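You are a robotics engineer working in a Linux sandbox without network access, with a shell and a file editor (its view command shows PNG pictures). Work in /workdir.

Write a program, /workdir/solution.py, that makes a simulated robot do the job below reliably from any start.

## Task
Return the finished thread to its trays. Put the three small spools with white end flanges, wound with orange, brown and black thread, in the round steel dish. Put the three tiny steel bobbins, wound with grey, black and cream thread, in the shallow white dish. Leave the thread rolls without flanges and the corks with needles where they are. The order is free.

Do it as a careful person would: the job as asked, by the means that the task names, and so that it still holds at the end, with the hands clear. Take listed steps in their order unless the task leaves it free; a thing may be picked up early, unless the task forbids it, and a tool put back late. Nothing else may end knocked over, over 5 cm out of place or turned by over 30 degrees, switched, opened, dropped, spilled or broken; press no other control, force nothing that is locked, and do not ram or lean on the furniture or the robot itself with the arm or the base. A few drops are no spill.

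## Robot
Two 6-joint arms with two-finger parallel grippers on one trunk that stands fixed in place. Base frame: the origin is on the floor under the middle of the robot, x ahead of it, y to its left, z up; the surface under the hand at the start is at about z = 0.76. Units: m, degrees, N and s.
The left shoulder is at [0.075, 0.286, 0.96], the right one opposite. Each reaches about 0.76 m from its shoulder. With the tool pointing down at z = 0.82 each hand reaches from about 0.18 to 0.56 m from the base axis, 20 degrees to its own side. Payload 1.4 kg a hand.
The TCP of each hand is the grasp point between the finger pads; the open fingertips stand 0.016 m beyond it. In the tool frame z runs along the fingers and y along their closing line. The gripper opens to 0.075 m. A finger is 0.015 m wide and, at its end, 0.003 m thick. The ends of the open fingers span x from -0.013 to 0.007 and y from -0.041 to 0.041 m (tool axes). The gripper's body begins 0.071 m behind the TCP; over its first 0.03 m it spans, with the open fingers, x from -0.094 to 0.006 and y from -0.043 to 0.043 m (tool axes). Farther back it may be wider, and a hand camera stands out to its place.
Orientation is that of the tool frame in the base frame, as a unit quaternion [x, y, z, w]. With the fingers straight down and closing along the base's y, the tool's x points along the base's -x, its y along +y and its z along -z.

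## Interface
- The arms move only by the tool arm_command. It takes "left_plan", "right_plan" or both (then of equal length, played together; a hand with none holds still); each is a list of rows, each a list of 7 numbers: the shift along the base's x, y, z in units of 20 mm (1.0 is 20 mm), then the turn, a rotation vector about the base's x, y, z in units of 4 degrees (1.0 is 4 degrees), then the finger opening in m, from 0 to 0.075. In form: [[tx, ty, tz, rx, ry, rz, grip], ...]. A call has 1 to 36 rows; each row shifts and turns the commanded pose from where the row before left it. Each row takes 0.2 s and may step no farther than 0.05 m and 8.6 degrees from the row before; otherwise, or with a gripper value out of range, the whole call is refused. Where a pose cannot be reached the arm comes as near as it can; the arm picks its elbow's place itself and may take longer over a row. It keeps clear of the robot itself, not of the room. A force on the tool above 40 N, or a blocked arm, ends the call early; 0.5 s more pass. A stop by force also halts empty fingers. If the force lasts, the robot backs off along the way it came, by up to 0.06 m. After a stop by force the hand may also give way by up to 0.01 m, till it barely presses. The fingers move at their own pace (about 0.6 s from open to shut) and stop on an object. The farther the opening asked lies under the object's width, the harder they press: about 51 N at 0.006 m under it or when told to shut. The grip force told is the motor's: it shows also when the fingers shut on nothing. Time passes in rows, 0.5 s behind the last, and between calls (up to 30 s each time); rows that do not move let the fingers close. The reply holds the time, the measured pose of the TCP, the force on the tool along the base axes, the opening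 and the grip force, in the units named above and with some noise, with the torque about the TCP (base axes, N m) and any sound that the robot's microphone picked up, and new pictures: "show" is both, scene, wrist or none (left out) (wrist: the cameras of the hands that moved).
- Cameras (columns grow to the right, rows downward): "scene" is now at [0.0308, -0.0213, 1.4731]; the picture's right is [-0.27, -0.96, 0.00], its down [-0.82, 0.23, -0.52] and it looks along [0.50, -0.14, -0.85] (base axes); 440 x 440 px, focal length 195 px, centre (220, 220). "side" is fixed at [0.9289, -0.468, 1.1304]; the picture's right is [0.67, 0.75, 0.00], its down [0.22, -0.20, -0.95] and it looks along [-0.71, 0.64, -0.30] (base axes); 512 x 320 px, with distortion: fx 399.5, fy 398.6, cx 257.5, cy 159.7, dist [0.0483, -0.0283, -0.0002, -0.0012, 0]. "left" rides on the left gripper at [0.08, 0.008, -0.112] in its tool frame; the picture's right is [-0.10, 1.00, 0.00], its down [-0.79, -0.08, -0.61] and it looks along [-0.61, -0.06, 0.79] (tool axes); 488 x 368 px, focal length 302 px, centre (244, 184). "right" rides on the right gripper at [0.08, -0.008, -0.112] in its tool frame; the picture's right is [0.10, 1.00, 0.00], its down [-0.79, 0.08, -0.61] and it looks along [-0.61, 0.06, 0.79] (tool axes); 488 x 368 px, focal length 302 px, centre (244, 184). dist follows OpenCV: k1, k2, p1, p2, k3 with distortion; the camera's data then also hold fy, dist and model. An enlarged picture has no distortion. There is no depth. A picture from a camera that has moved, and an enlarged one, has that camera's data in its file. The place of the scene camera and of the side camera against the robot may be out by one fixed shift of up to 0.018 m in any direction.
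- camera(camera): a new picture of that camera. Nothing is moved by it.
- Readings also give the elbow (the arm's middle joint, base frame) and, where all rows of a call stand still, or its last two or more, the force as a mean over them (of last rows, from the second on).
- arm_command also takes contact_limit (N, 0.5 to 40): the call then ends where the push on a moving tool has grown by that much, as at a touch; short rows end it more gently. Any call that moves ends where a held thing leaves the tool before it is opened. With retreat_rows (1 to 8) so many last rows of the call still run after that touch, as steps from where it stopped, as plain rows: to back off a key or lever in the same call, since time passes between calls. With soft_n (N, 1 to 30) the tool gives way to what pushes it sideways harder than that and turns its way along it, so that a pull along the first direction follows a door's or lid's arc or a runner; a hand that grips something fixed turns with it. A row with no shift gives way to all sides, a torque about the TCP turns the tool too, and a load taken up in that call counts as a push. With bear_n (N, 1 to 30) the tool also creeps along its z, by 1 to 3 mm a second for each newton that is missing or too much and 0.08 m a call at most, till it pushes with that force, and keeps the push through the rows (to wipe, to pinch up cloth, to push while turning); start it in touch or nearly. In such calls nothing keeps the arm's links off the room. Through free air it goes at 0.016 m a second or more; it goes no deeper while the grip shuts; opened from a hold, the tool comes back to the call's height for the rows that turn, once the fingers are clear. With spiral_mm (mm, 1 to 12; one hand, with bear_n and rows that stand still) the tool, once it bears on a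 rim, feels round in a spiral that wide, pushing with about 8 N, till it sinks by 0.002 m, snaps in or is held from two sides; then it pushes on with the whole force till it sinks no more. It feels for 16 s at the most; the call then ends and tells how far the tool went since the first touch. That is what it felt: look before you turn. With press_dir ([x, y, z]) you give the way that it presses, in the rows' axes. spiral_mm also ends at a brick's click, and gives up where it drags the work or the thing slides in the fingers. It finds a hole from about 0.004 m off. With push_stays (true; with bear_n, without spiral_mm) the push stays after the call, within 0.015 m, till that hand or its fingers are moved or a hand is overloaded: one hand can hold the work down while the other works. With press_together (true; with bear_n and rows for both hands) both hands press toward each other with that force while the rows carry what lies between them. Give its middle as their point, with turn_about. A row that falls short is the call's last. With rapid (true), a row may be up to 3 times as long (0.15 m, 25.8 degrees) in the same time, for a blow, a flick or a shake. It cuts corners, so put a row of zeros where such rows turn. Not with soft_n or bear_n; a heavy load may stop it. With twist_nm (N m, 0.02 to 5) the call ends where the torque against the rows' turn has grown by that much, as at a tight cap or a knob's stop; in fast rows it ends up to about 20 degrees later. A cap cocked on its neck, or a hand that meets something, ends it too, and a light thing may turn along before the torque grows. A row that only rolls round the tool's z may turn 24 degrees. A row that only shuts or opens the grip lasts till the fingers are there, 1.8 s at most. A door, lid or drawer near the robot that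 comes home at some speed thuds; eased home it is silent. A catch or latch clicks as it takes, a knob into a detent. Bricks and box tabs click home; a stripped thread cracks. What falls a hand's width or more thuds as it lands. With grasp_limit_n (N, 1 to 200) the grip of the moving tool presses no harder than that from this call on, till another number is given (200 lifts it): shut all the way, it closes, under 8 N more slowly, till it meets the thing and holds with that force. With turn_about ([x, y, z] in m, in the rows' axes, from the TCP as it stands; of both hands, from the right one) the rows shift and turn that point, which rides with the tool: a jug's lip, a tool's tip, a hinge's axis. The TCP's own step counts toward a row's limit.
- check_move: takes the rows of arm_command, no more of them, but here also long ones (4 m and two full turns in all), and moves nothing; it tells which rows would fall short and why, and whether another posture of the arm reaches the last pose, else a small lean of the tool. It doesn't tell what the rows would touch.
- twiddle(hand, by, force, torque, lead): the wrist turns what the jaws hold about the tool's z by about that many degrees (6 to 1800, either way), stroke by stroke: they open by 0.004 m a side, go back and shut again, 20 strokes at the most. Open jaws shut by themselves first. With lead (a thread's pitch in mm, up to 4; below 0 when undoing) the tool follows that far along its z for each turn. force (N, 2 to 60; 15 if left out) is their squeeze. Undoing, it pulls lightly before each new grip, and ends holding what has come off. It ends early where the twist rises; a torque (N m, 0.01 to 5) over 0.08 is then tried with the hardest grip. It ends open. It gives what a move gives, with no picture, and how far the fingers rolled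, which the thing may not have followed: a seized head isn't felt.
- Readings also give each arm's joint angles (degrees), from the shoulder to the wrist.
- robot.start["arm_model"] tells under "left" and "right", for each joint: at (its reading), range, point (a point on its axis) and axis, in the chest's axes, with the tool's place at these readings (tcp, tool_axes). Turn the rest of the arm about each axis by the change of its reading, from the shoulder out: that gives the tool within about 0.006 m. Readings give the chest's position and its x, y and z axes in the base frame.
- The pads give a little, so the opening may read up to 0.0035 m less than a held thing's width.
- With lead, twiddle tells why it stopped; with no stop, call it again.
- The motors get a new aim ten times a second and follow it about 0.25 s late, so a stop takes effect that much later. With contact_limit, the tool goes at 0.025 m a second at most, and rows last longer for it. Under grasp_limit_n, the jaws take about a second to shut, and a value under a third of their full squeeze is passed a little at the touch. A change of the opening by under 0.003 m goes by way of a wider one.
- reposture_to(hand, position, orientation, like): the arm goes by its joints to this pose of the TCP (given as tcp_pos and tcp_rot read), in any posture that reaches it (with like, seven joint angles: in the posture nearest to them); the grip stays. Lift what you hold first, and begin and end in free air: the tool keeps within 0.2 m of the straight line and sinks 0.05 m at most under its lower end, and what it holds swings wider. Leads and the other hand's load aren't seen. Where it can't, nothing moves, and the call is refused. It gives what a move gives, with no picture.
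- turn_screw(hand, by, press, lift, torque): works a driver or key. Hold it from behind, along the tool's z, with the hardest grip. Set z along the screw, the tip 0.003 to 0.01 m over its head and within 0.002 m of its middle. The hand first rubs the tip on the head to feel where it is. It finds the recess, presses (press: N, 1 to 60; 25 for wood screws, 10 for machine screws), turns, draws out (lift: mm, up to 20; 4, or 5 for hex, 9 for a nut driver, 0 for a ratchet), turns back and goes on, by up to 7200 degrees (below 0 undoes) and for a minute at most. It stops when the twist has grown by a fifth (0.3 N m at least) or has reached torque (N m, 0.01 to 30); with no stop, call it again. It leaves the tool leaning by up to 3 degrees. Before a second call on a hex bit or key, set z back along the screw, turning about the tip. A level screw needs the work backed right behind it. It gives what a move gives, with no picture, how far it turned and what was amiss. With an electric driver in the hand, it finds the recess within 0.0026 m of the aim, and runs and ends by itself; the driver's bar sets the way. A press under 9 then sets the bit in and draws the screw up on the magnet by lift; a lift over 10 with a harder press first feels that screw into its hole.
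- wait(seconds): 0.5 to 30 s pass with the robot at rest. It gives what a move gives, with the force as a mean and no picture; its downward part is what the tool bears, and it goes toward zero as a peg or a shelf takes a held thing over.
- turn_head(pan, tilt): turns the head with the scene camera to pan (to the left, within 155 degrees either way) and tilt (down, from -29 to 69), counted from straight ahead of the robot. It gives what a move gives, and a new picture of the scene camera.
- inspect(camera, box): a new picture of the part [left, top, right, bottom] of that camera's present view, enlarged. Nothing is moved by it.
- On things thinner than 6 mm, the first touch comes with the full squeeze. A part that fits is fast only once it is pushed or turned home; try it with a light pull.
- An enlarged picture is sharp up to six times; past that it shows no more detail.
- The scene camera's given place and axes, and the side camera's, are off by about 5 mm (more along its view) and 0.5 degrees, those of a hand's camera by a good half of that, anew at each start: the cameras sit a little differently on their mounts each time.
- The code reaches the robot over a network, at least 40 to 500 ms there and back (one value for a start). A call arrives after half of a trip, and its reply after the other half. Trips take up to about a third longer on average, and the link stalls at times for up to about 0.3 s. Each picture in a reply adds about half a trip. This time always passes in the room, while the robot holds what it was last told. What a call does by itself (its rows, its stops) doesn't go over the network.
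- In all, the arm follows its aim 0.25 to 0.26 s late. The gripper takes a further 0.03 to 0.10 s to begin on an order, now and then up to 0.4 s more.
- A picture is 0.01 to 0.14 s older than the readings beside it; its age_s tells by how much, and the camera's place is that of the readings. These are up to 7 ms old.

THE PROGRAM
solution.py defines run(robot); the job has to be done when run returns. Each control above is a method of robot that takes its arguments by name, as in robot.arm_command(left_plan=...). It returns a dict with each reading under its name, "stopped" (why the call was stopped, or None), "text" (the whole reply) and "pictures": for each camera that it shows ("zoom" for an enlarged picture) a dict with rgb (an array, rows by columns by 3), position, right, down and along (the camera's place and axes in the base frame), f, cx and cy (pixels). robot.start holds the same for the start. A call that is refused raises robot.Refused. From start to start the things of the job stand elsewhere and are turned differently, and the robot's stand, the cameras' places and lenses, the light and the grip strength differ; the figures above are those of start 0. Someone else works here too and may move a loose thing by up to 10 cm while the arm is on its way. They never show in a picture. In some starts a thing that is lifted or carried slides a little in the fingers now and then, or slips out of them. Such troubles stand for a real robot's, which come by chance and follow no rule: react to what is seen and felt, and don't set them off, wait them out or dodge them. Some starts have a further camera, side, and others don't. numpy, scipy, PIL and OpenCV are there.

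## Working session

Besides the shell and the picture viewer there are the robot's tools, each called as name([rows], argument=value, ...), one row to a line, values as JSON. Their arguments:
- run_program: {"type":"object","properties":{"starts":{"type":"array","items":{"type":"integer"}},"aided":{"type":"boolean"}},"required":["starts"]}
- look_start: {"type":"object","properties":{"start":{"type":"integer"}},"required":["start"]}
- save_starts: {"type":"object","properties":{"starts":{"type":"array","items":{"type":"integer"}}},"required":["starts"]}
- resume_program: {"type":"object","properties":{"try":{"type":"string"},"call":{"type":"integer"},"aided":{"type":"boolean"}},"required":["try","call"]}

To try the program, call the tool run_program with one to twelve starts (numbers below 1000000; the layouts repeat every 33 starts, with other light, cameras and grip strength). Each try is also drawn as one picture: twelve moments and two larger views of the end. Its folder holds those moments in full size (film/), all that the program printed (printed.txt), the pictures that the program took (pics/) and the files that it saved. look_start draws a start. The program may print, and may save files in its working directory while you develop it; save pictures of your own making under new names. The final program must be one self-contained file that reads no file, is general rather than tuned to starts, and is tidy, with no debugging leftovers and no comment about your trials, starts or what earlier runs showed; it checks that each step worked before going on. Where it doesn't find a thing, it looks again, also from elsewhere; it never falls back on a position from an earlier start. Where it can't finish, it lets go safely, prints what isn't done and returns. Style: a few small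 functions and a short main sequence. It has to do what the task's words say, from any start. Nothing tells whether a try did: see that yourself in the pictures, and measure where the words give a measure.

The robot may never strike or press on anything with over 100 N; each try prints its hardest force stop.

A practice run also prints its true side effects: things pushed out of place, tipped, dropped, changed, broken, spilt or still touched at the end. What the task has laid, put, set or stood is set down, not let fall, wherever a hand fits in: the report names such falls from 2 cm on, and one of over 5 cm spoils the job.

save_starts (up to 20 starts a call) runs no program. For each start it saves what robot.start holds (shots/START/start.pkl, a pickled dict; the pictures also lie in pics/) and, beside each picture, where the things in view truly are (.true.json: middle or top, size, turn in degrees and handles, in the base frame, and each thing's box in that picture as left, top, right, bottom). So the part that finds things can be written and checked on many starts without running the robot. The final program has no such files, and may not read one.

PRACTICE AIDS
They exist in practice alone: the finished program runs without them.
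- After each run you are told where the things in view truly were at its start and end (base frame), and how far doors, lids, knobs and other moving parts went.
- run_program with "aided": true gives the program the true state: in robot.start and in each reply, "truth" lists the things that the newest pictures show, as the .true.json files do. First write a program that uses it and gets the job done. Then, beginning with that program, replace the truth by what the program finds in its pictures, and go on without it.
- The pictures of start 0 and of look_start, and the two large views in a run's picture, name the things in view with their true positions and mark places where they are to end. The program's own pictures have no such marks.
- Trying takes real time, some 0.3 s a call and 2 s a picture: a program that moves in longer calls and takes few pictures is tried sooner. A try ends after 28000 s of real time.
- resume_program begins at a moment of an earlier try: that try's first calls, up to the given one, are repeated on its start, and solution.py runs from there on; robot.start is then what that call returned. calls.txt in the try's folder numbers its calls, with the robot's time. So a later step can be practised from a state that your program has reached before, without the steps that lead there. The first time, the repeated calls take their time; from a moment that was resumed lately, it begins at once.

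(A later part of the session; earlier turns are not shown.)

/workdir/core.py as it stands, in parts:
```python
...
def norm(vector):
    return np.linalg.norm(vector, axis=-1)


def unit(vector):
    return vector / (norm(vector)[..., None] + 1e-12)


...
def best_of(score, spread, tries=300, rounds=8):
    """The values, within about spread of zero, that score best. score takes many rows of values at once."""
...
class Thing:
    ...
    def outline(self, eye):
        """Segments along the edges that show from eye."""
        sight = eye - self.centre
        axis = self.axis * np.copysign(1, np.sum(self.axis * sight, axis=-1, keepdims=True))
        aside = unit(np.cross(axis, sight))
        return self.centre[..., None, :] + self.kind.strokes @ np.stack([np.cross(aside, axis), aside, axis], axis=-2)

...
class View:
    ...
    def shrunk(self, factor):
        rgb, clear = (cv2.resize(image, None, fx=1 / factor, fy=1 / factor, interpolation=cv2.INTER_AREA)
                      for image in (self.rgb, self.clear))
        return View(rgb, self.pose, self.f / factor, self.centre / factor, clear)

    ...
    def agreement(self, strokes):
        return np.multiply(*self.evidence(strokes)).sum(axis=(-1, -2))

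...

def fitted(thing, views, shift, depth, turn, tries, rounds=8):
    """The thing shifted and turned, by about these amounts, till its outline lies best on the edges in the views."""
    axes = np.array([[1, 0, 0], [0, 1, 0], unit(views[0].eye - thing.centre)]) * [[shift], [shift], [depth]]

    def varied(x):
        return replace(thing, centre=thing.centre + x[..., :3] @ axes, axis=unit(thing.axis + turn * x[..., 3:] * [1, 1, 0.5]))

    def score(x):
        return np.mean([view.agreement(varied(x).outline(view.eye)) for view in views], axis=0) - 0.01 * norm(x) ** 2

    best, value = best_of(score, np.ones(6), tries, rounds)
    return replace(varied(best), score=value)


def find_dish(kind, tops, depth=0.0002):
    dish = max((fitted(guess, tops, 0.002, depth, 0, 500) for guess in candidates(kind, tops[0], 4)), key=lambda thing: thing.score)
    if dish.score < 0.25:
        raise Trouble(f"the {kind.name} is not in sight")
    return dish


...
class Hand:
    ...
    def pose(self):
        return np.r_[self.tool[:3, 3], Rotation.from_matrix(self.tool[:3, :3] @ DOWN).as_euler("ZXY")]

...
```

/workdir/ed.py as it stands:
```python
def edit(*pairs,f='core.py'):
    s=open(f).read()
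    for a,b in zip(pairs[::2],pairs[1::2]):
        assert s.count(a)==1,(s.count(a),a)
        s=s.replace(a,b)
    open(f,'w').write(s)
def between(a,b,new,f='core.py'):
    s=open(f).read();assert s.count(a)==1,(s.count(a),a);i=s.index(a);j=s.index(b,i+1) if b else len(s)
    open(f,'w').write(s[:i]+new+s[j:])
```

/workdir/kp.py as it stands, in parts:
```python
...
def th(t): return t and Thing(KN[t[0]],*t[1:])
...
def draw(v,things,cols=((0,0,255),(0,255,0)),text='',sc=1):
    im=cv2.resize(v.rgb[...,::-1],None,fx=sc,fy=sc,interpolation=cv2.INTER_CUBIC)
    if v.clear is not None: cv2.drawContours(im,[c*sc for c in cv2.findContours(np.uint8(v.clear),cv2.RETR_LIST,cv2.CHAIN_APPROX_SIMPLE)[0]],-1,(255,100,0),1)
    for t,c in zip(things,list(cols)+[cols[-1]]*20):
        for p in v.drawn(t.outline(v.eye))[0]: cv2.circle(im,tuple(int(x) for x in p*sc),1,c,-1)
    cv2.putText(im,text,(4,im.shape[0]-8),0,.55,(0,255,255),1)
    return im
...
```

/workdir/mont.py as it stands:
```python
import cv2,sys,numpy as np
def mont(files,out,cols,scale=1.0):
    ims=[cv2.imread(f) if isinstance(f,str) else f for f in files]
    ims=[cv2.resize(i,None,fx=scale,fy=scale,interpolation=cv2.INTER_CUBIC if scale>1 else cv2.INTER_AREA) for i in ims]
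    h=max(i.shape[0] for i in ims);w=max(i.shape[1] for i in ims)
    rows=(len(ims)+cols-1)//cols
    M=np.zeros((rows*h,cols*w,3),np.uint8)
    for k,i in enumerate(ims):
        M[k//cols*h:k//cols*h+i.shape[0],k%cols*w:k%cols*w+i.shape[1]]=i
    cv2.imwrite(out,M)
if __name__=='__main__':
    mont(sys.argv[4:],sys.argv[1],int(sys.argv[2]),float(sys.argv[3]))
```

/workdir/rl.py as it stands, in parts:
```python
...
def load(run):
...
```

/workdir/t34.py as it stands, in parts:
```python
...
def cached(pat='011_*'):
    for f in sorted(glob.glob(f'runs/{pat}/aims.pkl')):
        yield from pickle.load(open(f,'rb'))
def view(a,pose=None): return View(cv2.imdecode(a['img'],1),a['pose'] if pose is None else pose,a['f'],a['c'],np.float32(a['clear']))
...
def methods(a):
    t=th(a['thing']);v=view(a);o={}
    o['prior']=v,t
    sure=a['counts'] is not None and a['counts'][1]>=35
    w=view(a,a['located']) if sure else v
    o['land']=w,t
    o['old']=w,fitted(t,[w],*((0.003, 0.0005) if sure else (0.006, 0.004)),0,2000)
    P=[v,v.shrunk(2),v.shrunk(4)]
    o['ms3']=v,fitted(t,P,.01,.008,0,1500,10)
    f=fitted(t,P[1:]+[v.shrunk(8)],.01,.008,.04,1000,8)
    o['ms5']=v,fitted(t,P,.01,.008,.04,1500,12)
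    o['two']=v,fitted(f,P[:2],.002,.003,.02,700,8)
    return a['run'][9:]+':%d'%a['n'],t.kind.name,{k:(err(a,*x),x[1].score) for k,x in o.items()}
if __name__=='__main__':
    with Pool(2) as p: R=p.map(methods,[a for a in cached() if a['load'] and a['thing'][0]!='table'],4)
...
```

View /workdir/start0/pics/000_scene.png

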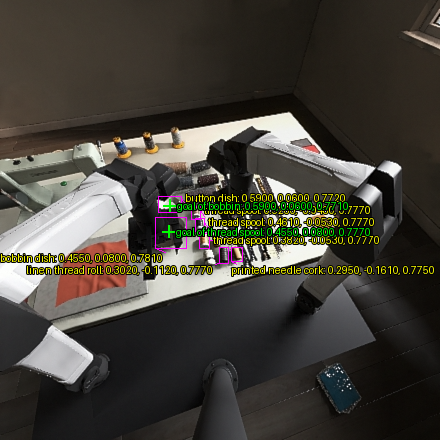

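```bash
cd /workdir && cat > t35.py <<'E'
from t34 import *
R=pickle.load(open('v/r34.pkl','rb'))
A={a['run'][9:]+':%d'%a['n']:a for a in cached() if a['load']}
for n,k,o in R:
    if k=='white dish':
        a=A[n]
        print(n,a['side'][0],np.degrees(a['hand'][3:]).round(),a['counts'] and int(a['counts'][1]),' '.join('%s %s %.2f'%(m,o[m][0].round(),o[m][1]) for m in('prior','land','ms3','ms5')))
E
python t35.py
```

```text
10:161 l [-128.    8.    4.] 33 prior [-1. 10. -7.] 0.00 land [-1. 10. -7.] 0.00 ms3 [-1. -2. -3.] 0.85 ms5 [-1. -1. -4.] 0.88
10:163 l [-128.    8.    4.] 6 prior [-0. -1. -2.] 0.00 land [-0. -1. -2.] 0.00 ms3 [-1. -2. -2.] 0.80 ms5 [-0. -1. -4.] 0.86
10:201 l [-40.  11. -22.] 27 prior [ 4. 11. -0.] 0.00 land [ 4. 11. -0.] 0.00 ms3 [-4. -1.  2.] 0.56 ms5 [-1.  1.  0.] 0.74
10:203 l [-40.  11. -22.] 15 prior [-5.  1.  1.] 0.00 land [-5.  1.  1.] 0.00 ms3 [-2.  1.  3.] 0.62 ms5 [-1.  1. -0.] 0.80
10:240 r [-68.  31.   1.] 19 prior [ 2. -3. -4.] 0.00 land [ 2. -3. -4.] 0.00 ms3 [-0. -0. -2.] 0.82 ms5 [ 0.  1. -1.] 0.85
10:242 r [-68.  31.   1.] 16 prior [-0.  0. -1.] 0.00 land [-0.  0. -1.] 0.00 ms3 [-0.  0. -1.] 0.80 ms5 [-0.  1. -0.] 0.80
11:155 l [-53.  10. -23.] 251 prior [-4. -3. -2.] 0.00 land [-96. 534. 681.] 0.00 ms3 [-2.  3. -1.] 0.85 ms5 [-2.  3. -1.] 0.88
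11:157 l [-53.   9. -23.] 41 prior [-2.  2. -1.] 0.00 land [-2.  1. -1.] 0.00 ms3 [-3.  3.  1.] 0.79 ms5 [-3.  3.  1.] 0.79
11:195 r [-67.  38.   2.] 12 prior [-3.  6. 14.] 0.00 land [-3.  6. 14.] 0.00 ms3 [-2. -0. -2.] 0.59 ms5 [-3.  1. -0.] 0.67
11:218 r [-63.  38.  -2.] 17 prior [-3.  4. 17.] 0.00 land [-3.  4. 17.] 0.00 ms3 [-4. -1.  1.] 0.58 ms5 [-3. -0.  2.] 0.65
11:241 r [-63.  40.  -1.] 18 prior [-4.  4. 16.] 0.00 land [-4.  4. 16.] 0.00 ms3 [-4. -1. -1.] 0.54 ms5 [-4. -0.  2.] 0.62
11:264 r [-69.  37.   3.] 10 prior [-5.  5. 18.] 0.00 land [-5.  5. 18.] 0.00 ms3 [-5. -1.  2.] 0.64 ms5 [-5. -0.  3.] 0.70
11:287 r [-65.  40.   0.] 10 prior [-5.  3. 18.] 0.00 land [-5.  3. 18.] 0.00 ms3 [-5. -1.  1.] 0.57 ms5 [-5. -0.  4.] 0.65
11:310 r [-70.  37.   7.] 22 prior [-5.  4. 19.] 0.00 land [-5.  4. 19.] 0.00 ms3 [-5. -2.  3.] 0.64 ms5 [-6. -1.  5.] 0.70
11:333 r [-67.  37.   3.] 18 prior [nan nan nan] 0.00 land [nan nan nan] 0.00 ms3 [nan nan nan] 0.59 ms5 [nan nan nan] 0.65
11:356 r [-73.  36.   7.] 7 prior [nan nan nan] 0.00 land [nan nan nan] 0.00 ms3 [nan nan nan] 0.67 ms5 [nan nan nan] 0.76
11:379 r [-69.  37.   3.] 9 prior [nan nan nan] 0.00 land [nan nan nan] 0.00 ms3 [nan nan nan] 0.62 ms5 [nan nan nan] 0.68
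11:435 r [-61.  38.  -0.] 12 prior [-4.  6. 13.] 0.00 land [-4.  6. 13.] 0.00 ms3 [-2. -1. -2.] 0.59 ms5 [-2.  0.  0.] 0.67
11:458 r [-67.  37.   2.] 11 prior [-4.  5. 14.] 0.00 land [-4.  5. 14.] 0.00 ms3 [-2. -1. -1.] 0.60 ms5 [-2. -0.  0.] 0.69
11:460 r [-67.  38.   2.] 15 prior [-14.  -4.   8.] 0.00 land [-14.  -4.   8.] 0.00 ms3 [-2. -1. -1.] 0.65 ms5 [-0.  1. -2.] 0.77
12:157 r [-66.  37.  -9.] 21 prior [-2. -4.  8.] 0.00 land [-2. -4.  8.] 0.00 ms3 [-3.  0.  1.] 0.67 ms5 [-1.  3.  1.] 0.78
12:159 r [-66.  37.  -9.] 17 prior [-2. -2.  0.] 0.00 land [-2. -2.  0.] 0.00 ms3 [-2. -0.  0.] 0.69 ms5 [-1.  2. -0.] 0.81
12:197 r [-68.  35.   0.] 19 prior [  8. -10.   9.] 0.00 land [  8. -10.   9.] 0.00 ms3 [-4. -8.  8.] 0.63 ms5 [ 0. -7.  1.] 0.73
12:199 r [-68.  36.  -0.] 20 prior [ -3. -10.   8.] 0.00 land [ -3. -10.   8.] 0.00 ms3 [-1. -8.  6.] 0.60 ms5 [ 2. -7.  1.] 0.73
12:239 r [-59.  35.  -2.] 15 prior [-6.  6.  4.] 0.00 land [-6.  6.  4.] 0.00 ms3 [-10.   0.  -1.] 0.67 ms5 [-10.   1.  -2.] 0.71
12:241 r [-59.  35.  -2.] 20 prior [-8.  0. -1.] 0.00 land [-8.  0. -1.] 0.00 ms3 [-9.  1. -1.] 0.69 ms5 [-9.  2. -1.] 0.72
13:157 l [-46.   5. -19.] 152 prior [ 0. -7. -4.] 0.00 land [-234.  305.  388.] 0.00 ms3 [-0.  2. -4.] 0.69 ms5 [ 1.  0. -4.] 0.85
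13:159 l [-46.   4. -17.] 20 prior [-0.  2. -3.] 0.00 land [-0.  2. -3.] 0.00 ms3 [ 1.  0. -4.] 0.70 ms5 [ 1.  0. -3.] 0.82
13:199 r [ 96. -30. -26.] 10 prior [-3. 19. 11.] 0.00 land [-3. 19. 11.] 0.00 ms3 [1. 3. 2.] 0.24 ms5 [ 0. -3.  8.] 0.28
13:222 r [ 98. -28. -27.] 11 prior [-3. 20. 10.] 0.00 land [-3. 20. 10.] 0.00 ms3 [-12.  34.   8.] 0.11 ms5 [3. 5. 1.] 0.45
13:245 r [-10.  27. -29.] 12 prior [ 6.  9. 10.] 0.00 land [ 6.  9. 10.] 0.00 ms3 [ 5. -1. -4.] 0.43 ms5 [ 8.  2. -4.] 0.51
13:268 r [107. -32. -20.] 16 prior [-4. 20.  9.] 0.00 land [-4. 20.  9.] 0.00 ms3 [ 1. 11. -7.] 0.55 ms5 [ 1. 10. -6.] 0.70
13:291 r [106. -31. -23.] 8 prior [-5. 20. 10.] 0.00 land [-5. 20. 10.] 0.00 ms3 [ 0.  9. -5.] 0.44 ms5 [ 1.  9. -5.] 0.66
13:314 r [ 96. -28. -29.] 20 prior [-4. 20. 10.] 0.00 land [-4. 20. 10.] 0.00 ms3 [-12.  30.  10.] 0.10 ms5 [ 2.  9. -4.] 0.65
13:338 r [148. -32.  -3.] 14 prior [-8. 18.  8.] 0.00 land [-8. 18.  8.] 0.00 ms3 [ -4.   8. -10.] 0.58 ms5 [-4.  6. -3.] 0.71
13:362 r [ 97. -28. -28.] 12 prior [-4. 21. 10.] 0.00 land [-4. 21. 10.] 0.00 ms3 [2. 1. 4.] 0.16 ms5 [-12.  27.  12.] 0.10
13:385 r [110. -31. -22.] 21 prior [-5. 20. 10.] 0.00 land [-5. 20. 10.] 0.00 ms3 [ 0. 11. -7.] 0.55 ms5 [-1.  7. -2.] 0.55
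13:409 r [ 96. -27. -29.] 58 prior [-4. 20. 10.] 0.00 land [-338.  405.  203.] 0.00 ms3 [2. 1. 3.] 0.17 ms5 [-9. 24. 13.] 0.11
13:432 r [-62.  32.   1.] 32 prior [4. 6. 7.] 0.00 land [4. 6. 7.] 0.00 ms3 [ 4. -3. -7.] 0.71 ms5 [ 4. -2. -4.] 0.76
13:455 r [ 89. -28. -29.] 11 prior [-2. 20. 10.] 0.00 land [-2. 20. 10.] 0.00 ms3 [ 2.  7. -6.] 0.43 ms5 [0. 1. 3.] 0.24
13:478 r [-64.  33.  -1.] 23 prior [3. 5. 7.] 0.00 land [3. 5. 7.] 0.00 ms3 [ 4. -3. -7.] 0.72 ms5 [ 6. -2. -8.] 0.77
13:501 r [ 97. -28. -28.] 17 prior [-3. 20. 10.] 0.00 land [-3. 20. 10.] 0.00 ms3 [2. 2. 3.] 0.17 ms5 [-0.  3.  3.] 0.29
13:524 r [ 96. -28. -28.] 17 prior [-3. 20. 10.] 0.00 land [-3. 20. 10.] 0.00 ms3 [1. 4. 2.] 0.21 ms5 [-14.  28.  12.] 0.11
13:547 r [-67.  31.  -1.] 11 prior [-11.  13.   6.] 0.00 land [-11.  13.   6.] 0.00 ms3 [ 3. -4. -7.] 0.53 ms5 [ 4. -5. -8.] 0.54
13:549 r [-67.  31.  -0.] 15 prior [  3. -14.   5.] 0.00 land [  3. -14.   5.] 0.00 ms3 [ 4. -4. -5.] 0.76 ms5 [ 4. -4. -4.] 0.78
13:612 r [128. -35.  -1.] 8 prior [-6. 12. 11.] 0.00 land [-6. 12. 11.] 0.00 ms3 [-3.  6. -5.] 0.51 ms5 [-5.  5. -0.] 0.67
2:153 r [148. -17.   1.] None prior [-2.  2.  3.] 0.00 land [-2.  2.  3.] 0.00 ms3 [-1. -0. -2.] 0.68 ms5 [-1.  0. -2.] 0.69
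2:155 r [148. -17.   1.] 11 prior [-2.  0. -1.] 0.00 land [-2.  0. -1.] 0.00 ms3 [-2.  0. -1.] 0.68 ms5 [-1.  0. -1.] 0.69
2:195 r [ 52.  -2. -24.] 31 prior [5. 5. 6.] 0.00 land [5. 5. 6.] 0.00 ms3 [ 5.  9. -5.] 0.69 ms5 [ 5.  8. -4.] 0.73
2:197 r [ 52.  -2. -25.] 36 prior [ 5.  8. -4.] 0.00 land [ 4.  8. -4.] 0.00 ms3 [ 5.  8. -5.] 0.71 ms5 [ 6.  8. -4.] 0.74
2:233 r [-69.  16.  -1.] 42 prior [-3.  9.  0.] 0.00 land [-2.  6.  1.] 0.00 ms3 [ 0. -2. -1.] 0.66 ms5 [ 0.  1. -0.] 0.68
2:235 r [-69.  16.  -1.] 21 prior [-1. -1.  1.] 0.00 land [-1. -1.  1.] 0.00 ms3 [ 1. -2. -2.] 0.67 ms5 [ 0. -1. -2.] 0.69
2:273 l [34. -7. -9.] 116 prior [ 3. -1. -0.] 0.00 land [-2.  1.  1.] 0.00 ms3 [-4. -3.  4.] 0.66 ms5 [-4.  3.  3.] 0.73
2:275 l [34. -7. -8.] 71 prior [-1.  2.  1.] 0.00 land [-2.  1.  1.] 0.00 ms3 [-2.  1.  1.] 0.67 ms5 [-3.  1.  4.] 0.74
27:152 l [ 22. -14. -21.] 64 prior [-4.  5. -2.] 0.00 land [0. 1. 2.] 0.00 ms3 [-1. -1.  1.] 0.76 ms5 [0. 2. 2.] 0.81
27:154 l [ 22. -14. -21.] 33 prior [-2. -0.  2.] 0.00 land [-2. -0.  2.] 0.00 ms3 [-2. -0.  2.] 0.65 ms5 [-1.  2.  1.] 0.74
27:194 l [-94.  15. -15.] 11 prior [-3.  3. -4.] 0.00 land [-3.  3. -4.] 0.00 ms3 [ 1. -5. -3.] 0.65 ms5 [ 1. -5. -5.] 0.73
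27:196 l [-94.  15. -15.] 30 prior [ 2. -7. -4.] 0.00 land [ 2. -7. -4.] 0.00 ms3 [ 0. -4. -2.] 0.68 ms5 [ 1. -5. -4.] 0.85
27:234 r [124. -49. -15.] None prior [-2.  7. 17.] 0.00 land [-2.  7. 17.] 0.00 ms3 [ 0. -4.  5.] 0.33 ms5 [-0. -4.  4.] 0.38
27:258 r [-42.  47. -24.] 11 prior [-3.  2. 13.] 0.00 land [-3.  2. 13.] 0.00 ms3 [-5. -1.  1.] 0.50 ms5 [-5.  1.  1.] 0.57
27:281 r [-73.  45.  -5.] 15 prior [-4.  4. 14.] 0.00 land [-4.  4. 14.] 0.00 ms3 [-4. -0.  2.] 0.58 ms5 [-4.  0.  2.] 0.61
27:304 r [-74.  46.  -4.] 11 prior [-4.  2. 14.] 0.00 land [-4.  2. 14.] 0.00 ms3 [-5. -1.  2.] 0.58 ms5 [-4. -0.  2.] 0.62
27:327 r [-46.  48. -24.] 15 prior [-4.  2. 13.] 0.00 land [-4.  2. 13.] 0.00 ms3 [-5. -0.  1.] 0.48 ms5 [-5.  1.  1.] 0.52
27:351 r [126. -47. -18.] None prior [-2.  7. 15.] 0.00 land [-2.  7. 15.] 0.00 ms3 [-1. -2.  2.] 0.39 ms5 [-0. -3.  3.] 0.48
27:375 r [-45.  47. -22.] None prior [-3.  2. 13.] 0.00 land [-3.  2. 13.] 0.00 ms3 [-5. -0.  2.] 0.46 ms5 [-5.  0.  2.] 0.53
27:398 r [-38.  49. -25.] 9 prior [-3.  2. 14.] 0.00 land [-3.  2. 14.] 0.00 ms3 [-5. -1.  2.] 0.46 ms5 [-6.  2.  2.] 0.54
27:422 r [123. -49. -15.] 7 prior [-2.  7. 17.] 0.00 land [-2.  7. 17.] 0.00 ms3 [-1. -1.  1.] 0.42 ms5 [-1.  0.  0.] 0.52
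27:446 r [-37.  49. -23.] 11 prior [-2.  2. 13.] 0.00 land [-2.  2. 13.] 0.00 ms3 [-5. -1.  1.] 0.46 ms5 [-4. -0.  2.] 0.51
27:469 r [-38.  48. -24.] 7 prior [-3.  2. 13.] 0.00 land [-3.  2. 13.] 0.00 ms3 [-6. -1.  1.] 0.49 ms5 [-5.  0.  2.] 0.56
27:493 r [125. -49. -19.] None prior [-2.  7. 15.] 0.00 land [-2.  7. 15.] 0.00 ms3 [-1. -1.  1.] 0.35 ms5 [  2. -10.  12.] 0.36
27:517 r [-44.  47. -23.] 12 prior [-3.  2. 13.] 0.00 land [-3.  2. 13.] 0.00 ms3 [-5. -1.  1.] 0.46 ms5 [-5.  1.  2.] 0.50
27:541 r [127. -49. -14.] None prior [-2.  7. 16.] 0.00 land [-2.  7. 16.] 0.00 ms3 [-1. -1.  1.] 0.42 ms5 [-1. -1.  0.] 0.53
27:566 r [127. -48. -14.] 9 prior [-2.  7. 16.] 0.00 land [-2.  7. 16.] 0.00 ms3 [-1. -1.  1.] 0.45 ms5 [-1. -1.  1.] 0.52
27:590 r [-47.  44. -18.] 17 prior [-2.  3. 13.] 0.00 land [-2.  3. 13.] 0.00 ms3 [-1. -0.  0.] 0.46 ms5 [-2.  2.  1.] 0.56
27:613 r [-40.  48. -24.] None prior [-3.  2. 13.] 0.00 land [-3.  2. 13.] 0.00 ms3 [-6. -1.  1.] 0.49 ms5 [-5.  1.  1.] 0.56
3:154 l [-67.   1.   1.] 13 prior [-1.  7. -4.] 0.00 land [-1.  7. -4.] 0.00 ms3 [-2. -0. -1.] 0.78 ms5 [-1.  0. -1.] 0.79
3:156 l [-67.   1.   1.] 13 prior [-2. -1. -0.] 0.00 land [-2. -1. -0.] 0.00 ms3 [-2.  0. -0.] 0.73 ms5 [-1.  1.  1.] 0.76
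3:195 l [  4.   6. -14.] 51 prior [ 4.  0. -3.] 0.00 land [-3.  2.  0.] 0.00 ms3 [-6. -1.  5.] 0.60 ms5 [-2.  2.  2.] 0.69
3:197 l [  4.   5. -13.] 23 prior [-3.  1.  1.] 0.00 land [-3.  1.  1.] 0.00 ms3 [-3.  1.  3.] 0.64 ms5 [-2.  2.  2.] 0.70
4:155 r [-71.  29.  -1.] 10 prior [ 0. -0.  6.] 0.00 land [ 0. -0.  6.] 0.00 ms3 [-0.  1. -1.] 0.74 ms5 [-0.  1. -1.] 0.74
4:157 r [-71.  30.  -1.] None prior [-1.  0. -1.] 0.00 land [-1.  0. -1.] 0.00 ms3 [-1.  1. -1.] 0.76 ms5 [-1.  2. -1.] 0.77
4:197 r [-56.  30.  -3.] 18 prior [0. 1. 5.] 0.00 land [0. 1. 5.] 0.00 ms3 [ 0. -2. -2.] 0.82 ms5 [ 1. -1. -1.] 0.84
4:199 r [-56.  29.  -3.] 15 prior [-1. -1. -1.] 0.00 land [-1. -1. -1.] 0.00 ms3 [ 0. -2. -2.] 0.82 ms5 [ 0. -1. -1.] 0.84
4:237 r [141. -32.  -2.] None prior [3. 3. 7.] 0.00 land [3. 3. 7.] 0.00 ms3 [ 1. -4.  2.] 0.69 ms5 [ 2. -4.  2.] 0.71
4:239 r [141. -33.  -2.] None prior [-1. -2.  3.] 0.00 land [-1. -2.  3.] 0.00 ms3 [ 1. -4.  3.] 0.70 ms5 [ 2. -4.  3.] 0.76
5:159 l [-49.  11. -24.] 49 prior [ 1.  3. -4.] 0.00 land [-1.  3.  0.] 0.00 ms3 [-2.  2. -2.] 0.79 ms5 [-1.  2. -2.] 0.85
5:161 l [-49.  11. -23.] 17 prior [-1.  2.  0.] 0.00 land [-1.  2.  0.] 0.00 ms3 [-1.  2. -1.] 0.75 ms5 [-1.  2. -1.] 0.76
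5:199 r [-66.  41.   1.] 43 prior [2. 0. 0.] 0.00 land [-1. -2.  3.] 0.00 ms3 [-2. -3.  1.] 0.78 ms5 [-0. -1.  0.] 0.83
5:201 r [-66.  40.   1.] 23 prior [-1. -2.  3.] 0.00 land [-1. -2.  3.] 0.00 ms3 [-2. -2.  3.] 0.68 ms5 [-2. -2.  1.] 0.69
5:238 r [-25.  40. -28.] 21 prior [3. 0. 0.] 0.00 land [3. 0. 0.] 0.00 ms3 [-8. -3.  2.] 0.55 ms5 [0. 2. 0.] 0.72
5:240 r [-25.  41. -28.] 11 prior [ 0. -2. -2.] 0.00 land [ 0. -2. -2.] 0.00 ms3 [-8. -2.  1.] 0.48 ms5 [ 0.  1. -0.] 0.62
6:154 l [-87.   1.  -7.] 37 prior [-3.  0. -2.] 0.00 land [1. 1. 0.] 0.00 ms3 [-1.  0.  2.] 0.70 ms5 [0. 0. 2.] 0.72
6:156 l [-87.   1.  -7.] 21 prior [0. 0. 1.] 0.00 land [0. 0. 1.] 0.00 ms3 [0. 1. 2.] 0.70 ms5 [0. 1. 2.] 0.70
6:196 l [47. -6. -5.] 84 prior [ 3.  3. -3.] 0.00 land [ 2.  2. -2.] 0.00 ms3 [-0.  2. -0.] 0.71 ms5 [ 1.  2. -0.] 0.72
6:198 l [47. -6. -4.] 64 prior [ 1.  1. -1.] 0.00 land [ 2.  2. -2.] 0.00 ms3 [1. 1. 0.] 0.69 ms5 [1. 2. 0.] 0.70
6:237 l [-29.  -0.  -3.] 47 prior [-0. -3. -1.] 0.00 land [-0.  1.  3.] 0.00 ms3 [-2.  0.  3.] 0.83 ms5 [-2.  1.  2.] 0.84
6:239 l [-29.  -0.  -3.] 11 prior [ 0. -0.  3.] 0.00 land [ 0. -0.  3.] 0.00 ms3 [0. 2. 3.] 0.76 ms5 [-0.  2.  2.] 0.80
9:184 l [-43.   6. -15.] 21 prior [ 9. 13. -4.] 0.00 land [ 9. 13. -4.] 0.00 ms3 [  2.  -4. -10.] 0.63 ms5 [ 3. -2. -7.] 0.83
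9:207 l [ 11.  -5. -16.] 69 prior [10. 17. -3.] 0.00 land [ 3.  1. -5.] 0.00 ms3 [  3.  -1. -11.] 0.50 ms5 [ 3.  2. -5.] 0.74
9:209 l [ 11.  -5. -15.] 23 prior [ 3.  1. -4.] 0.00 land [ 3.  1. -4.] 0.00 ms3 [ 2. -0. -4.] 0.73 ms5 [ 4.  2. -5.] 0.80
9:248 l [-34.   2. -23.] 71 prior [ 6.  8. -6.] 0.00 land [-0. -1. -0.] 0.00 ms3 [-3. -1. -2.] 0.62 ms5 [ 1. -0. -2.] 0.74
9:250 l [-35.   1. -24.] 48 prior [-0.  1.  1.] 0.00 land [-1. -0.  1.] 0.00 ms3 [ 1. -0. -1.] 0.71 ms5 [ 1.  1. -1.] 0.77
9:289 r [123. -40.  -8.] 10 prior [-1.  3.  5.] 0.00 land [-1.  3.  5.] 0.00 ms3 [-0.  1. -1.] 0.69 ms5 [ 1.  0. -1.] 0.76
9:291 r [122. -40.  -8.] 10 prior [-1.  1.  0.] 0.00 land [-1.  1.  0.] 0.00 ms3 [ 0.  0. -1.] 0.68 ms5 [ 1.  0. -0.] 0.75
```

```bash
cd /workdir && cat > t36.py <<'E'
from t34 import *
A={a['run'][9:]+':%d'%a['n']:a for a in cached() if a['run'][9:]+':%d'%a['n'] in sys.argv[1:]}
ims=[]
for n in sys.argv[1:]:
    a=A[n];t=th(a['thing']);v=view(a);s=fitted(t,[v,v.shrunk(2),v.shrunk(4)],.01,.008,.04,1500,12)
    ims.append(draw(v,[t,s],text=f'{n} {s.score:.2f} {np.degrees(a["hand"][3:]).round()}'))
mont(ims,'v/a.png',3)
E
python t36.py 13:362 13:291 13:199 2:195 12:239 27:234
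```

```text
(no output)
```

View /workdir/v/a.png

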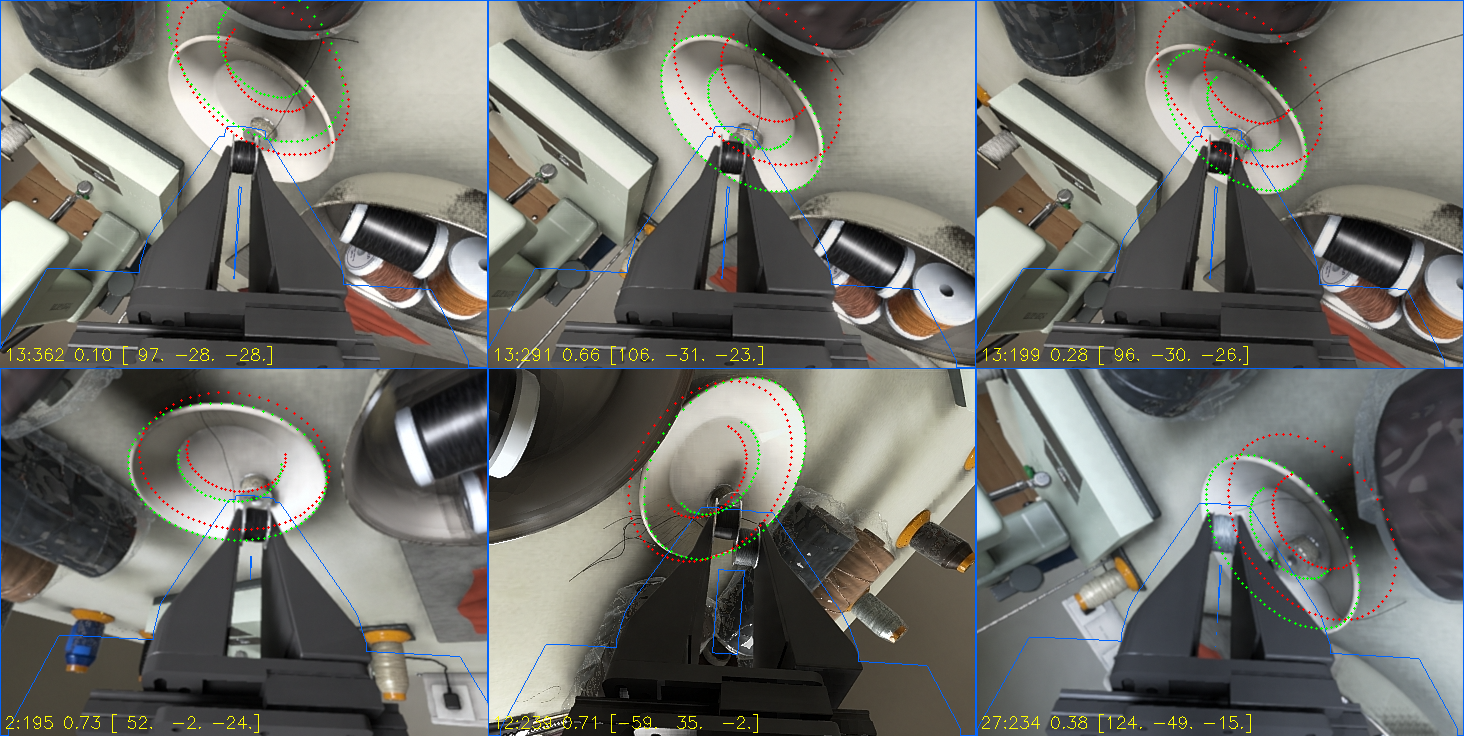

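```bash
cd /workdir && python - <<'E'
from ed import *
between('def fitted(','def find_dish','''def fitted(thing, views, shift, depth, turn, tries, pivot=None):
    """The thing shifted and turned, by about these amounts, till its outline lies best on the edges in the views."""
    axes = np.array([[1, 0, 0], [0, 1, 0], unit(views[0].eye - thing.centre)]) * [[shift], [shift], [depth]]
    lever = np.zeros(3) if pivot is None else thing.centre - pivot

    def varied(x):
        spin = turn * x[..., 3:]
        return replace(thing, centre=thing.centre + x[..., :3] @ axes + np.cross(spin, lever), axis=unit(thing.axis + np.cross(spin, thing.axis)))

    def score(x):
        return np.mean([view.agreement(varied(x).outline(view.eye)) for view in views], axis=0) - 0.01 * norm(x) ** 2

    best, value = best_of(score, np.ones(6), tries, 8 + tries // 400)
    return replace(varied(best), score=value)


''')
s=open('t34.py').read()
i=s.index("    sure=a[");j=s.index("    return a['run']")
s=s[:i]+'''    P=[v,v.shrunk(2),v.shrunk(4)]
    tool=v.pose@np.linalg.inv(a['mount']);pv=(tool@[-.044,0,-.166,1])[:3]
    o['c']=v,fitted(t,P,.01,.008,.06,1600)
    o['p1']=v,fitted(t,P,.007,.006,.05,1600,pv)
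    o['p2']=v,fitted(t,P,.008,.008,.06,1600,(pv+tool[:3,3])/2)
    o['p3']=v,fitted(t,P+[v.shrunk(8)],.007,.006,.05,1600,pv)
'''+s[j:]
open('t34.py','w').write(s)
E
time python t34.py
```

```text
steel dish 67
   prior 67 xy [2.5 6.1 9.7] z [-7.9 -3.5  0.2  4.1 11. ] score [0. 0. 0. 0.]
       c 67 xy [2.8 5.6 9.1] z [-4.  -2.   0.6  4.8 11. ] score [32.6 42.  47.6 59.8]
      p1 67 xy [2.1 4.2 7.3] z [-4.8 -2.   0.3  3.8  7.9] score [30.3 39.6 47.1 58.5]
      p2 67 xy [2.5 5.4 9.1] z [-4.  -2.1  0.2  4.2 11.4] score [30.9 41.8 48.7 59.4]
      p3 67 xy [2.  6.1 8.4] z [-3.7 -1.9  0.7  5.3 10.1] score [22.7 35.1 44.2 56. ]
white dish 104
   prior 101 xy [ 5.2 19.7 21.2] z [-6.9 -3.5  5.3 15.2 19.4] score [0. 0. 0. 0.]
       c 101 xy [ 3.1  9.2 10.6] z [-8.6 -4.6  0.   3.3 11.6] score [27.1 43.3 56.9 70.9]
      p1 101 xy [ 3.2  9.  10.3] z [-7.  -4.1 -0.3  2.7  8.3] score [49.3 53.9 62.3 70.7]
      p2 101 xy [ 3.   8.7 10.5] z [-6.9 -4.4 -0.3  2.4  6.7] score [45.7 54.2 63.9 71.8]
      p3 101 xy [ 3.5  7.2 10.3] z [-6.9 -3.7 -0.1  3.2  8.4] score [41.7 49.7 57.8 70.6]
real	5m20.892s
user	10m5.981s
sys	0m24.191s
```

```bash
cd /workdir && grep -n "def fitted" -A 18 core.py && ls v/*.pkl | head -50 && cat t13.py | head -40 && sed -n 1,80p runs/011_start11/dev.txt | cut -c1-260
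```

```text
340:def fitted(thing, views, shift, depth, turn, tries, pivot=None):
341-    """The thing shifted and turned, by about these amounts, till its outline lies best on the edges in the views."""
342-    axes = np.array([[1, 0, 0], [0, 1, 0], unit(views[0].eye - thing.centre)]) * [[shift], [shift], [depth]]
343-    lever = np.zeros(3) if pivot is None else thing.centre - pivot
344-
345-    def varied(x):
346-        spin = turn * x[..., 3:]
347-        return replace(thing, centre=thing.centre + x[..., :3] @ axes + np.cross(spin, lever), axis=unit(thing.axis + np.cross(spin, thing.axis)))
348-
349-    def score(x):
350-        return np.mean([view.agreement(varied(x).outline(view.eye)) for view in views], axis=0) - 0.01 * norm(x) ** 2
351-
352-    best, value = best_of(score, np.ones(6), tries, 8 + tries // 400)
353-    return replace(varied(best), score=value)
354-
355-
356-def find_dish(kind, tops, depth=0.0002):
357-    dish = max((fitted(guess, tops, 0.002, depth, 0, 500) for guess in candidates(kind, tops[0], 4)), key=lambda thing: thing.score)
358-    if dish.score < 0.25:
v/fa.pkl
v/fb.pkl
v/gt14.pkl
v/gt15.pkl
v/gt19.pkl
v/gt20.pkl
v/gt23.pkl
v/gt27.pkl
v/gt30.pkl
v/gt8.pkl
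v/r34.pkl
v/tops14.pkl
v/tops15.pkl
v/tops19.pkl
v/tops20.pkl
v/tops23.pkl
v/tops27.pkl
v/tops30.pkl
v/tops8.pkl
v/wrist.pkl
from core import *
import pickle,time,sys
from mont import mont
np.set_printoptions(precision=1,suppress=True,linewidth=170)
KIND={'thread spool':SPOOL,'bobbin':BOBBIN,'bobbin dish':STEEL_DISH,'button dish':WHITE_DISH}
def truth_things(T):
    o=[]
    for t in T:
        if t['name'] in KIND:
            y=np.radians(t['yaw']+90);k=KIND[t['name']]
            c=np.array(t['centre']);lying=t['tilt']>45
            c[2]=TABLE+(k.radius if lying else k.length/2)
            th=Thing(k,c,np.array([np.cos(y),np.sin(y),0]) if lying else UP);th.L=t['size'][2];o.append(th)
    return o
def tool(r,h): return frame(Rotation.from_quat(r[h+'_tcp_rot']).as_matrix(),r[h+'_tcp_pos'])
def draw(v,things,sc=2):
    im=cv2.resize(v.rgb[...,::-1],None,fx=sc,fy=sc,interpolation=cv2.INTER_CUBIC)
    for t in things:
        for p in v.drawn(t.outline(v.eye))[0]: cv2.circle(im,tuple(int(x) for x in p*sc),1,(0,255,0),-1)
        if t.score:cv2.putText(im,'%.2f'%t.score,tuple(int(x) for x in v.project(t.centre)*sc+[25,0]),0,.5,(0,255,255),1)
    return im
if __name__=='__main__':
  OUT=[]
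  for s in (8,14,15,19,20,23,27,30):
    tops,T=pickle.load(open(f'v/gt{s}.pkl','rb'));sc=Scene([View(*t) for t in tops]);TH=truth_things(T)
    L=pickle.load(open(f'runs/005_start{s}/log.pkl','rb'))
    for i,(h,c,tilt,r,pic) in enumerate([r for t,r in L if t=='hover']):
        v=View.of(pic['pictures'][h]);Tl=tool(r,h);clear=np.ones(v.rgb.shape[:2],np.float32)
        for part in gripper_parts(r[h+'_gripper_width'])[:3]:
            cv2.fillConvexPoly(clear,cv2.convexHull(np.int32(v.project(part@Tl[:3,:3].T+Tl[:3,3]))),0)
        clear=cv2.erode(clear,np.ones((15,15)))
        sc.info=[];t0=time.time()
        try: w=sc.located(v,clear,[('flat',2,10,35,8),('points',1,11,12,3),('points',1,9,4,2)])
        except Trouble: print(s,i,'FAIL',sc.info);continue
        t1=time.time()-t0
        E=w.pose@np.linalg.inv(v.pose);th=min(TH,key=lambda t:norm(t.centre-c));f=fitted(th,[w],.001,.004,400)
        OUT.append((s,i,(w.rgb,w.pose,w.f,w.centre),clear,T))
        if s in(8,27) or sc.info[-1][0]<40 or norm(f.centre-th.centre)>.004:
          print(s,i,h[0],tilt,th.kind.name[:5],np.array(sc.info).ravel(),Rotation.from_matrix(E[:3,:3]).as_rotvec(degrees=True),((E@Tl-Tl)[:3,3])*1e3,'fit',(f.centre-th.centre)*1e3,round(f.score,2),round(t1,1))
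  pickle.dump(OUT,open('v/wrist.pkl','wb'))
[1 2s] NOTE None ['left hand out of reach, approached as far as the arm can: row 7 (row 7: joint 4 at its end (1 is at the shoulder); short by 0.007 m and 1.0 degrees)']
[1 2s]   shift z264 [-1.1  0.4 -0.8] F [-3.6, 2.9, -4.8]
[3 10s]   shift z264 [-0.  -0.1 -0.5] F [2.4, 1.5, 0.1]
[22 21s] SCENE (40, 58) st[451.7 130.2  21. ]U 0.71 | wh[587.8 109.7  12. ]U 0.77 | sp[457.9  -3.1  17. ]173/0 19.01 | sp[379.3  -3.8  17. ]172/0 15.57 | sp[523.1   2.2  17. ]176/0 12.78 | bo[ 488.1 -104.3   10.4]16/0 13.59 | bo[ 523.9 -106.5   10.4]2/0 13.02 
[22 21s] GRASP left [377.5  -2.2  24.2  -7.  -15.9   0.3] open 47 cost 2.9
[22 21s]   shift z131 [0. 0. 0.] F [1.2, 0.5, 0.4]
[25 49s]   look [137, 141, 196] off [-5.7 -5.2  1.3] skew [-1.4 -2.4  0.4] at [370.9   1.1  92.5  -7.3 -17.   -2. ]
[25 49s]   fit spool [-0.7  0.2  0.3] 0.46 0.41
[27 53s]   look [113, 120, 131] off [-5.8 -5.1  0.1] skew [-1.6 -2.1  0.4] at [378.4   5.6  63.9  -7.1 -16.2   0.2]
[27 53s]   fit spool [-0.6  0.6  0.4] 0.54 0.51
[28 57s]   shift z59 [ 0.7  0.1 -0.4] F [-1.0, 0.7, -0.1]
[29 58s]   look [110, 119, 132] off [-5.6 -5.3  0.3] skew [-1.5 -2.2  0.3] at [379.    8.1  59.   -7.2 -16.1   0.1]
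[29 58s]   fit spool [-0.7  0.8  0.4] 0.47 0.41
[29 58s]   shift z57 [1.  0.2 1.7] F [-0.3, -0.1, -0.1]
[30 62s]   shift z24 [-0.6  0.3 -0.8] F [-0.5, -0.3, -0.4]
[31 64s]   grip 0.0 -> 33.4 [378.2  -2.7  24.6  -7.3 -16.2   0.1]
[31 64s] RELEASE steel dish [482.5 117.3  40.5  58.6 -18.2   2.7] cost 0.5
[32 69s]   shift z85 [-1.3  1.7 -5. ] F [4.7, -3.2, 0.1]
[35 77s]   look [57, 66, 73] off [-5.3 -0.2  5.7] skew [-1.  -2.9  0.2] at [481.8 123.1  93.6  58.7 -18.7   2.1]
[35 77s]   fit steel dish [-0.5  1.2  0.8] 0.46 0.82
[37 81s]   look [41, 12, 16] off [-4.8 -1.4  5. ] skew [-1.  -2.9  0.2] at [484.4 118.3  72.6  58.5 -18.3   2.4]
[37 81s]   fit steel dish [1.  0.7 0.3] 0.42 0.64
[38 85s]   shift z65 [ 0.4 -0.4 -0.2] F [-1.7, -0.3, 0.1]
[39 88s]   shift z40 [ 0.3 -0.7  0.4] F [0.4, 0.2, 0.5]
[40 89s]   grip 42.4 -> 42.3 [482.9 116.6  40.9  58.7 -18.6   2.4]
[41 92s]   shift z69 [-1.6 -1.  -1.3] F [0.9, 0.6, 0.8]
[60 105s] SCENE (40, 58) st[451.6 130.2  21.1]U 0.69 | wh[587.7 109.8  12. ]U 0.75 | sp[457.9  -3.   17. ]173/0 18.22 | sp[486.7 114.4  31. ]58/0 16.89 | sp[523.    2.2  17. ]176/0 12.25 | bo[ 523.8 -106.5   10.4]3/0 14.00 | bo[ 488.  -104.2   10.4]15/0 12.63 
[60 105s] GRASP right [455.2  -3.7  23.7  -6.3  12.   -6.9] open 51 cost 0.9
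[60 105s]   shift z131 [0. 0. 0.] F [-1.9, 0.7, -0.3]
[63 131s]   look [150, 159, 176] off [ -2.5 -10.1  -2.6] skew [-0.8  3.2  0.7] at [453.3 -19.5  93.3  -6.3  11.1  -4. ]
[63 131s]   fit spool [-0.2 -0.1 -0.2] 0.85 0.80
[65 135s]   look [94, 84, 91] off [ -1.4 -11.3  -3.8] skew [-1.3  3.7  0.6] at [453.1 -12.   57.2  -6.4  11.4  -5.8]
[65 135s]   fit spool [-0.2  0.1 -0.2] 0.86 0.81
[67 141s]   shift z59 [-1.1 -1.1 -2.9] F [0.5, 0.2, -0.2]
[68 142s]   look [101, 82, 93] off [ -1.9 -10.4  -4. ] skew [-1.3  3.6  0.7] at [452.6 -11.1  55.5  -6.5  11.3  -5.9]
[68 142s]   fit spool [-0.1  0.2 -0.3] 0.81 0.75
[68 142s]   shift z57 [-1.7 -0.6 -1.2] F [0.3, -0.8, -1.0]
[70 149s]   shift z24 [-0.1  0.6  0.1] F [-7.2, -4.8, 1.5]
[71 152s]   grip 0.0 -> 32.8 [456.7  -2.1  25.1  -6.3  11.8  -6.7]
[71 152s] RELEASE steel dish [455.4 162.4  42.4 -49.2  30.9   1.3] cost 2.3
[72 156s]   shift z92 [-2.8 -2.2 -5.4] F [0.9, 0.4, 0.4]
[75 164s]   look [19, 9, 16] off [ -1.8 -10.6  -3.7] skew [-1.3  3.6  0.7] at [453.9 162.4  82.1 -49.2  30.6   1. ]
[75 164s]   fit steel dish [ 2.1 -1.6  1.2] 0.40 0.16
[77 168s]   look [22, 15, 22] off [-4. -9. -5.] skew [-1.3  3.6  0.7] at [456.3 163.9  79.7 -49.3  31.7   1.5]
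[77 168s]   fit steel dish [-5.6  3.8  8.2] 0.52 0.30
[78 172s]   shift z67 [ 0.9 -2.  -4.7] F [-5.2, -4.3, -0.5]
[79 175s]   shift z42 [-0.8  0.8  5.9] F [-0.2, -0.1, 0.2]
[80 176s]   grip 41.8 -> 42.3 [455.5 163.7  50.3 -49.3  31.6   1.7]
[81 179s]   shift z76 [-0.4 -0.4 -9. ] F [2.4, 1.3, 0.6]
[100 193s] SCENE (40, 58) st[451.9 130.2  21. ]U 0.69 | wh[587.9 109.8  12. ]U 0.74 | sp[462.6 168.5  31. ]144/0 38.92 | sp[523.4   2.2  17. ]176/0 15.56 | sp[486.8 114.4  31. ]58/0 15.04 | bo[ 488.1 -104.2   10.4]15/0 13.95 | bo[ 523.9 -106.5   10.4]2/0 12.76
[100 193s] GRASP left [519.4   2.8  21.   -4.   -5.2 -26.3] open 52 cost 1.1
[100 193s]   shift z130 [0. 0. 0.] F [3.8, 0.7, -0.4]
[103 218s]   look [150, 143, 178] off [-7.2 -5.1  3.9] skew [-1.3 -2.5  0.2] at [517.8   3.2  87.7  -3.9  -5.1 -25.6]
[103 218s]   fit spool [ 0.4  0.3 -0. ] 0.71 0.64
[105 222s]   look [105, 91, 96] off [-8.5 -5.4  5.2] skew [-0.8 -2.9  0.4] at [518.2   6.   61.9  -3.8  -4.6 -26.5]
[105 222s]   fit spool [ 0.4 -0.1  0.1] 0.69 0.52
[107 228s]   shift z57 [ 1.1 -1.3  2.4] F [3.5, -1.8, -0.1]
[108 229s]   look [88, 101, 91] off [-7.8 -4.8  4.6] skew [-0.9 -2.8  0.3] at [521.8   5.3  58.6  -4.   -4.8 -26.6]
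[108 229s]   fit spool [ 0.5 -0.2 -0.2] 0.64 0.55
[109 233s]   shift z55 [0.8 0.3 1.8] F [-0.9, 1.2, -0.7]
[110 236s]   shift z21 [-0.  -0.4  0.4] F [-0.1, -0.2, 0.9]
[111 239s]   grip 0.0 -> 33.6 [519.5   2.6  21.4  -3.9  -4.8 -26.8]
[111 239s] RELEASE steel dish [417.7 130.6  39.3 -93.4  -4.1 -22.9] cost 0.7
[112 244s]   shift z84 [-0.8  0.2 -0.6] F [-1.9, 1.8, 0.4]
[115 253s]   look [75, 49, 67] off [-4.5 -4.1  0.3] skew [-0.8 -4.1  1. ] at [423.7 131.4  83.2 -92.8  -2.4 -22.9]
[115 253s]   fit steel dish [ 1.1 -1.6 -0.4] 0.46 0.25
[117 258s]   look [52, 44, 45] off [-1.6 -3.8 -0.3] skew [-0.7 -3.4  2.8] at [421.4 128.7  69.3 -91.6  -4.7 -23. ]
[117 258s]   fit steel dish [ 0.3 -0.4 -0.2] 0.35 -0.20
[118 261s]   shift z64 [ 0.2  0.4 -1.2] F [5.5, -1.3, -0.2]
[119 264s]   shift z39 [-0.5  0.1 -0.2] F [3.3, -0.8, -0.6]
[120 266s]   grip 42.6 -> 42.6 [415.8 131.   39.5 -91.6  -5.2 -23. ]
[121 269s]   shift z69 [ 0.6 -0.6 -0.6] F [0.6, -1.2, -0.5]
[140 282s] SCENE (40, 58) st[451.7 130.1  21.1]U 0.67 | wh[587.8 109.7  12. ]U 0.74 | sp[462.6 168.5  31. ]144/0 39.24 | sp[486.6 114.3  31. ]58/0 16.09 | sp[415.5 131.6  31. ]83/0 11.30 | bo[ 488.1 -104.3   10.4]15/0 13.57 | bo[ 523.7 -106.5   10.4]2/0 12.52 
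[140 282s] GRASP left [443.9 -60.   18.6 -47.9  -0.  -21.2] open 38 cost 4.6
[140 282s]   shift z132 [0. 0. 0.] F [2.2, 1.0, 0.3]
[143 308s]   look [120, 160, 209] off [-7.4 -7.5  2. ] skew [-1.4 -2.2  0.3] at [437.6 -64.1  91.3 -50.6  -1.1 -20.8]
[143 308s]   fit bobbin [-0.1 -0.1  0.2] 0.79 0.60
[145 312s]   look [95, 103, 147] off [-8.6 -7.7  2.5] skew [-1.2 -2.5  0.4] at [442.6 -59.6  61.7 -47.8   0.2 -21.4]
[145 312s]   fit bobbin [-0.3 -0.6 -0. ] 0.79 0.64
[147 319s]   shift z32 [ 0.3  0.2 -1.8] F [5.2, -4.1, -0.1]
```

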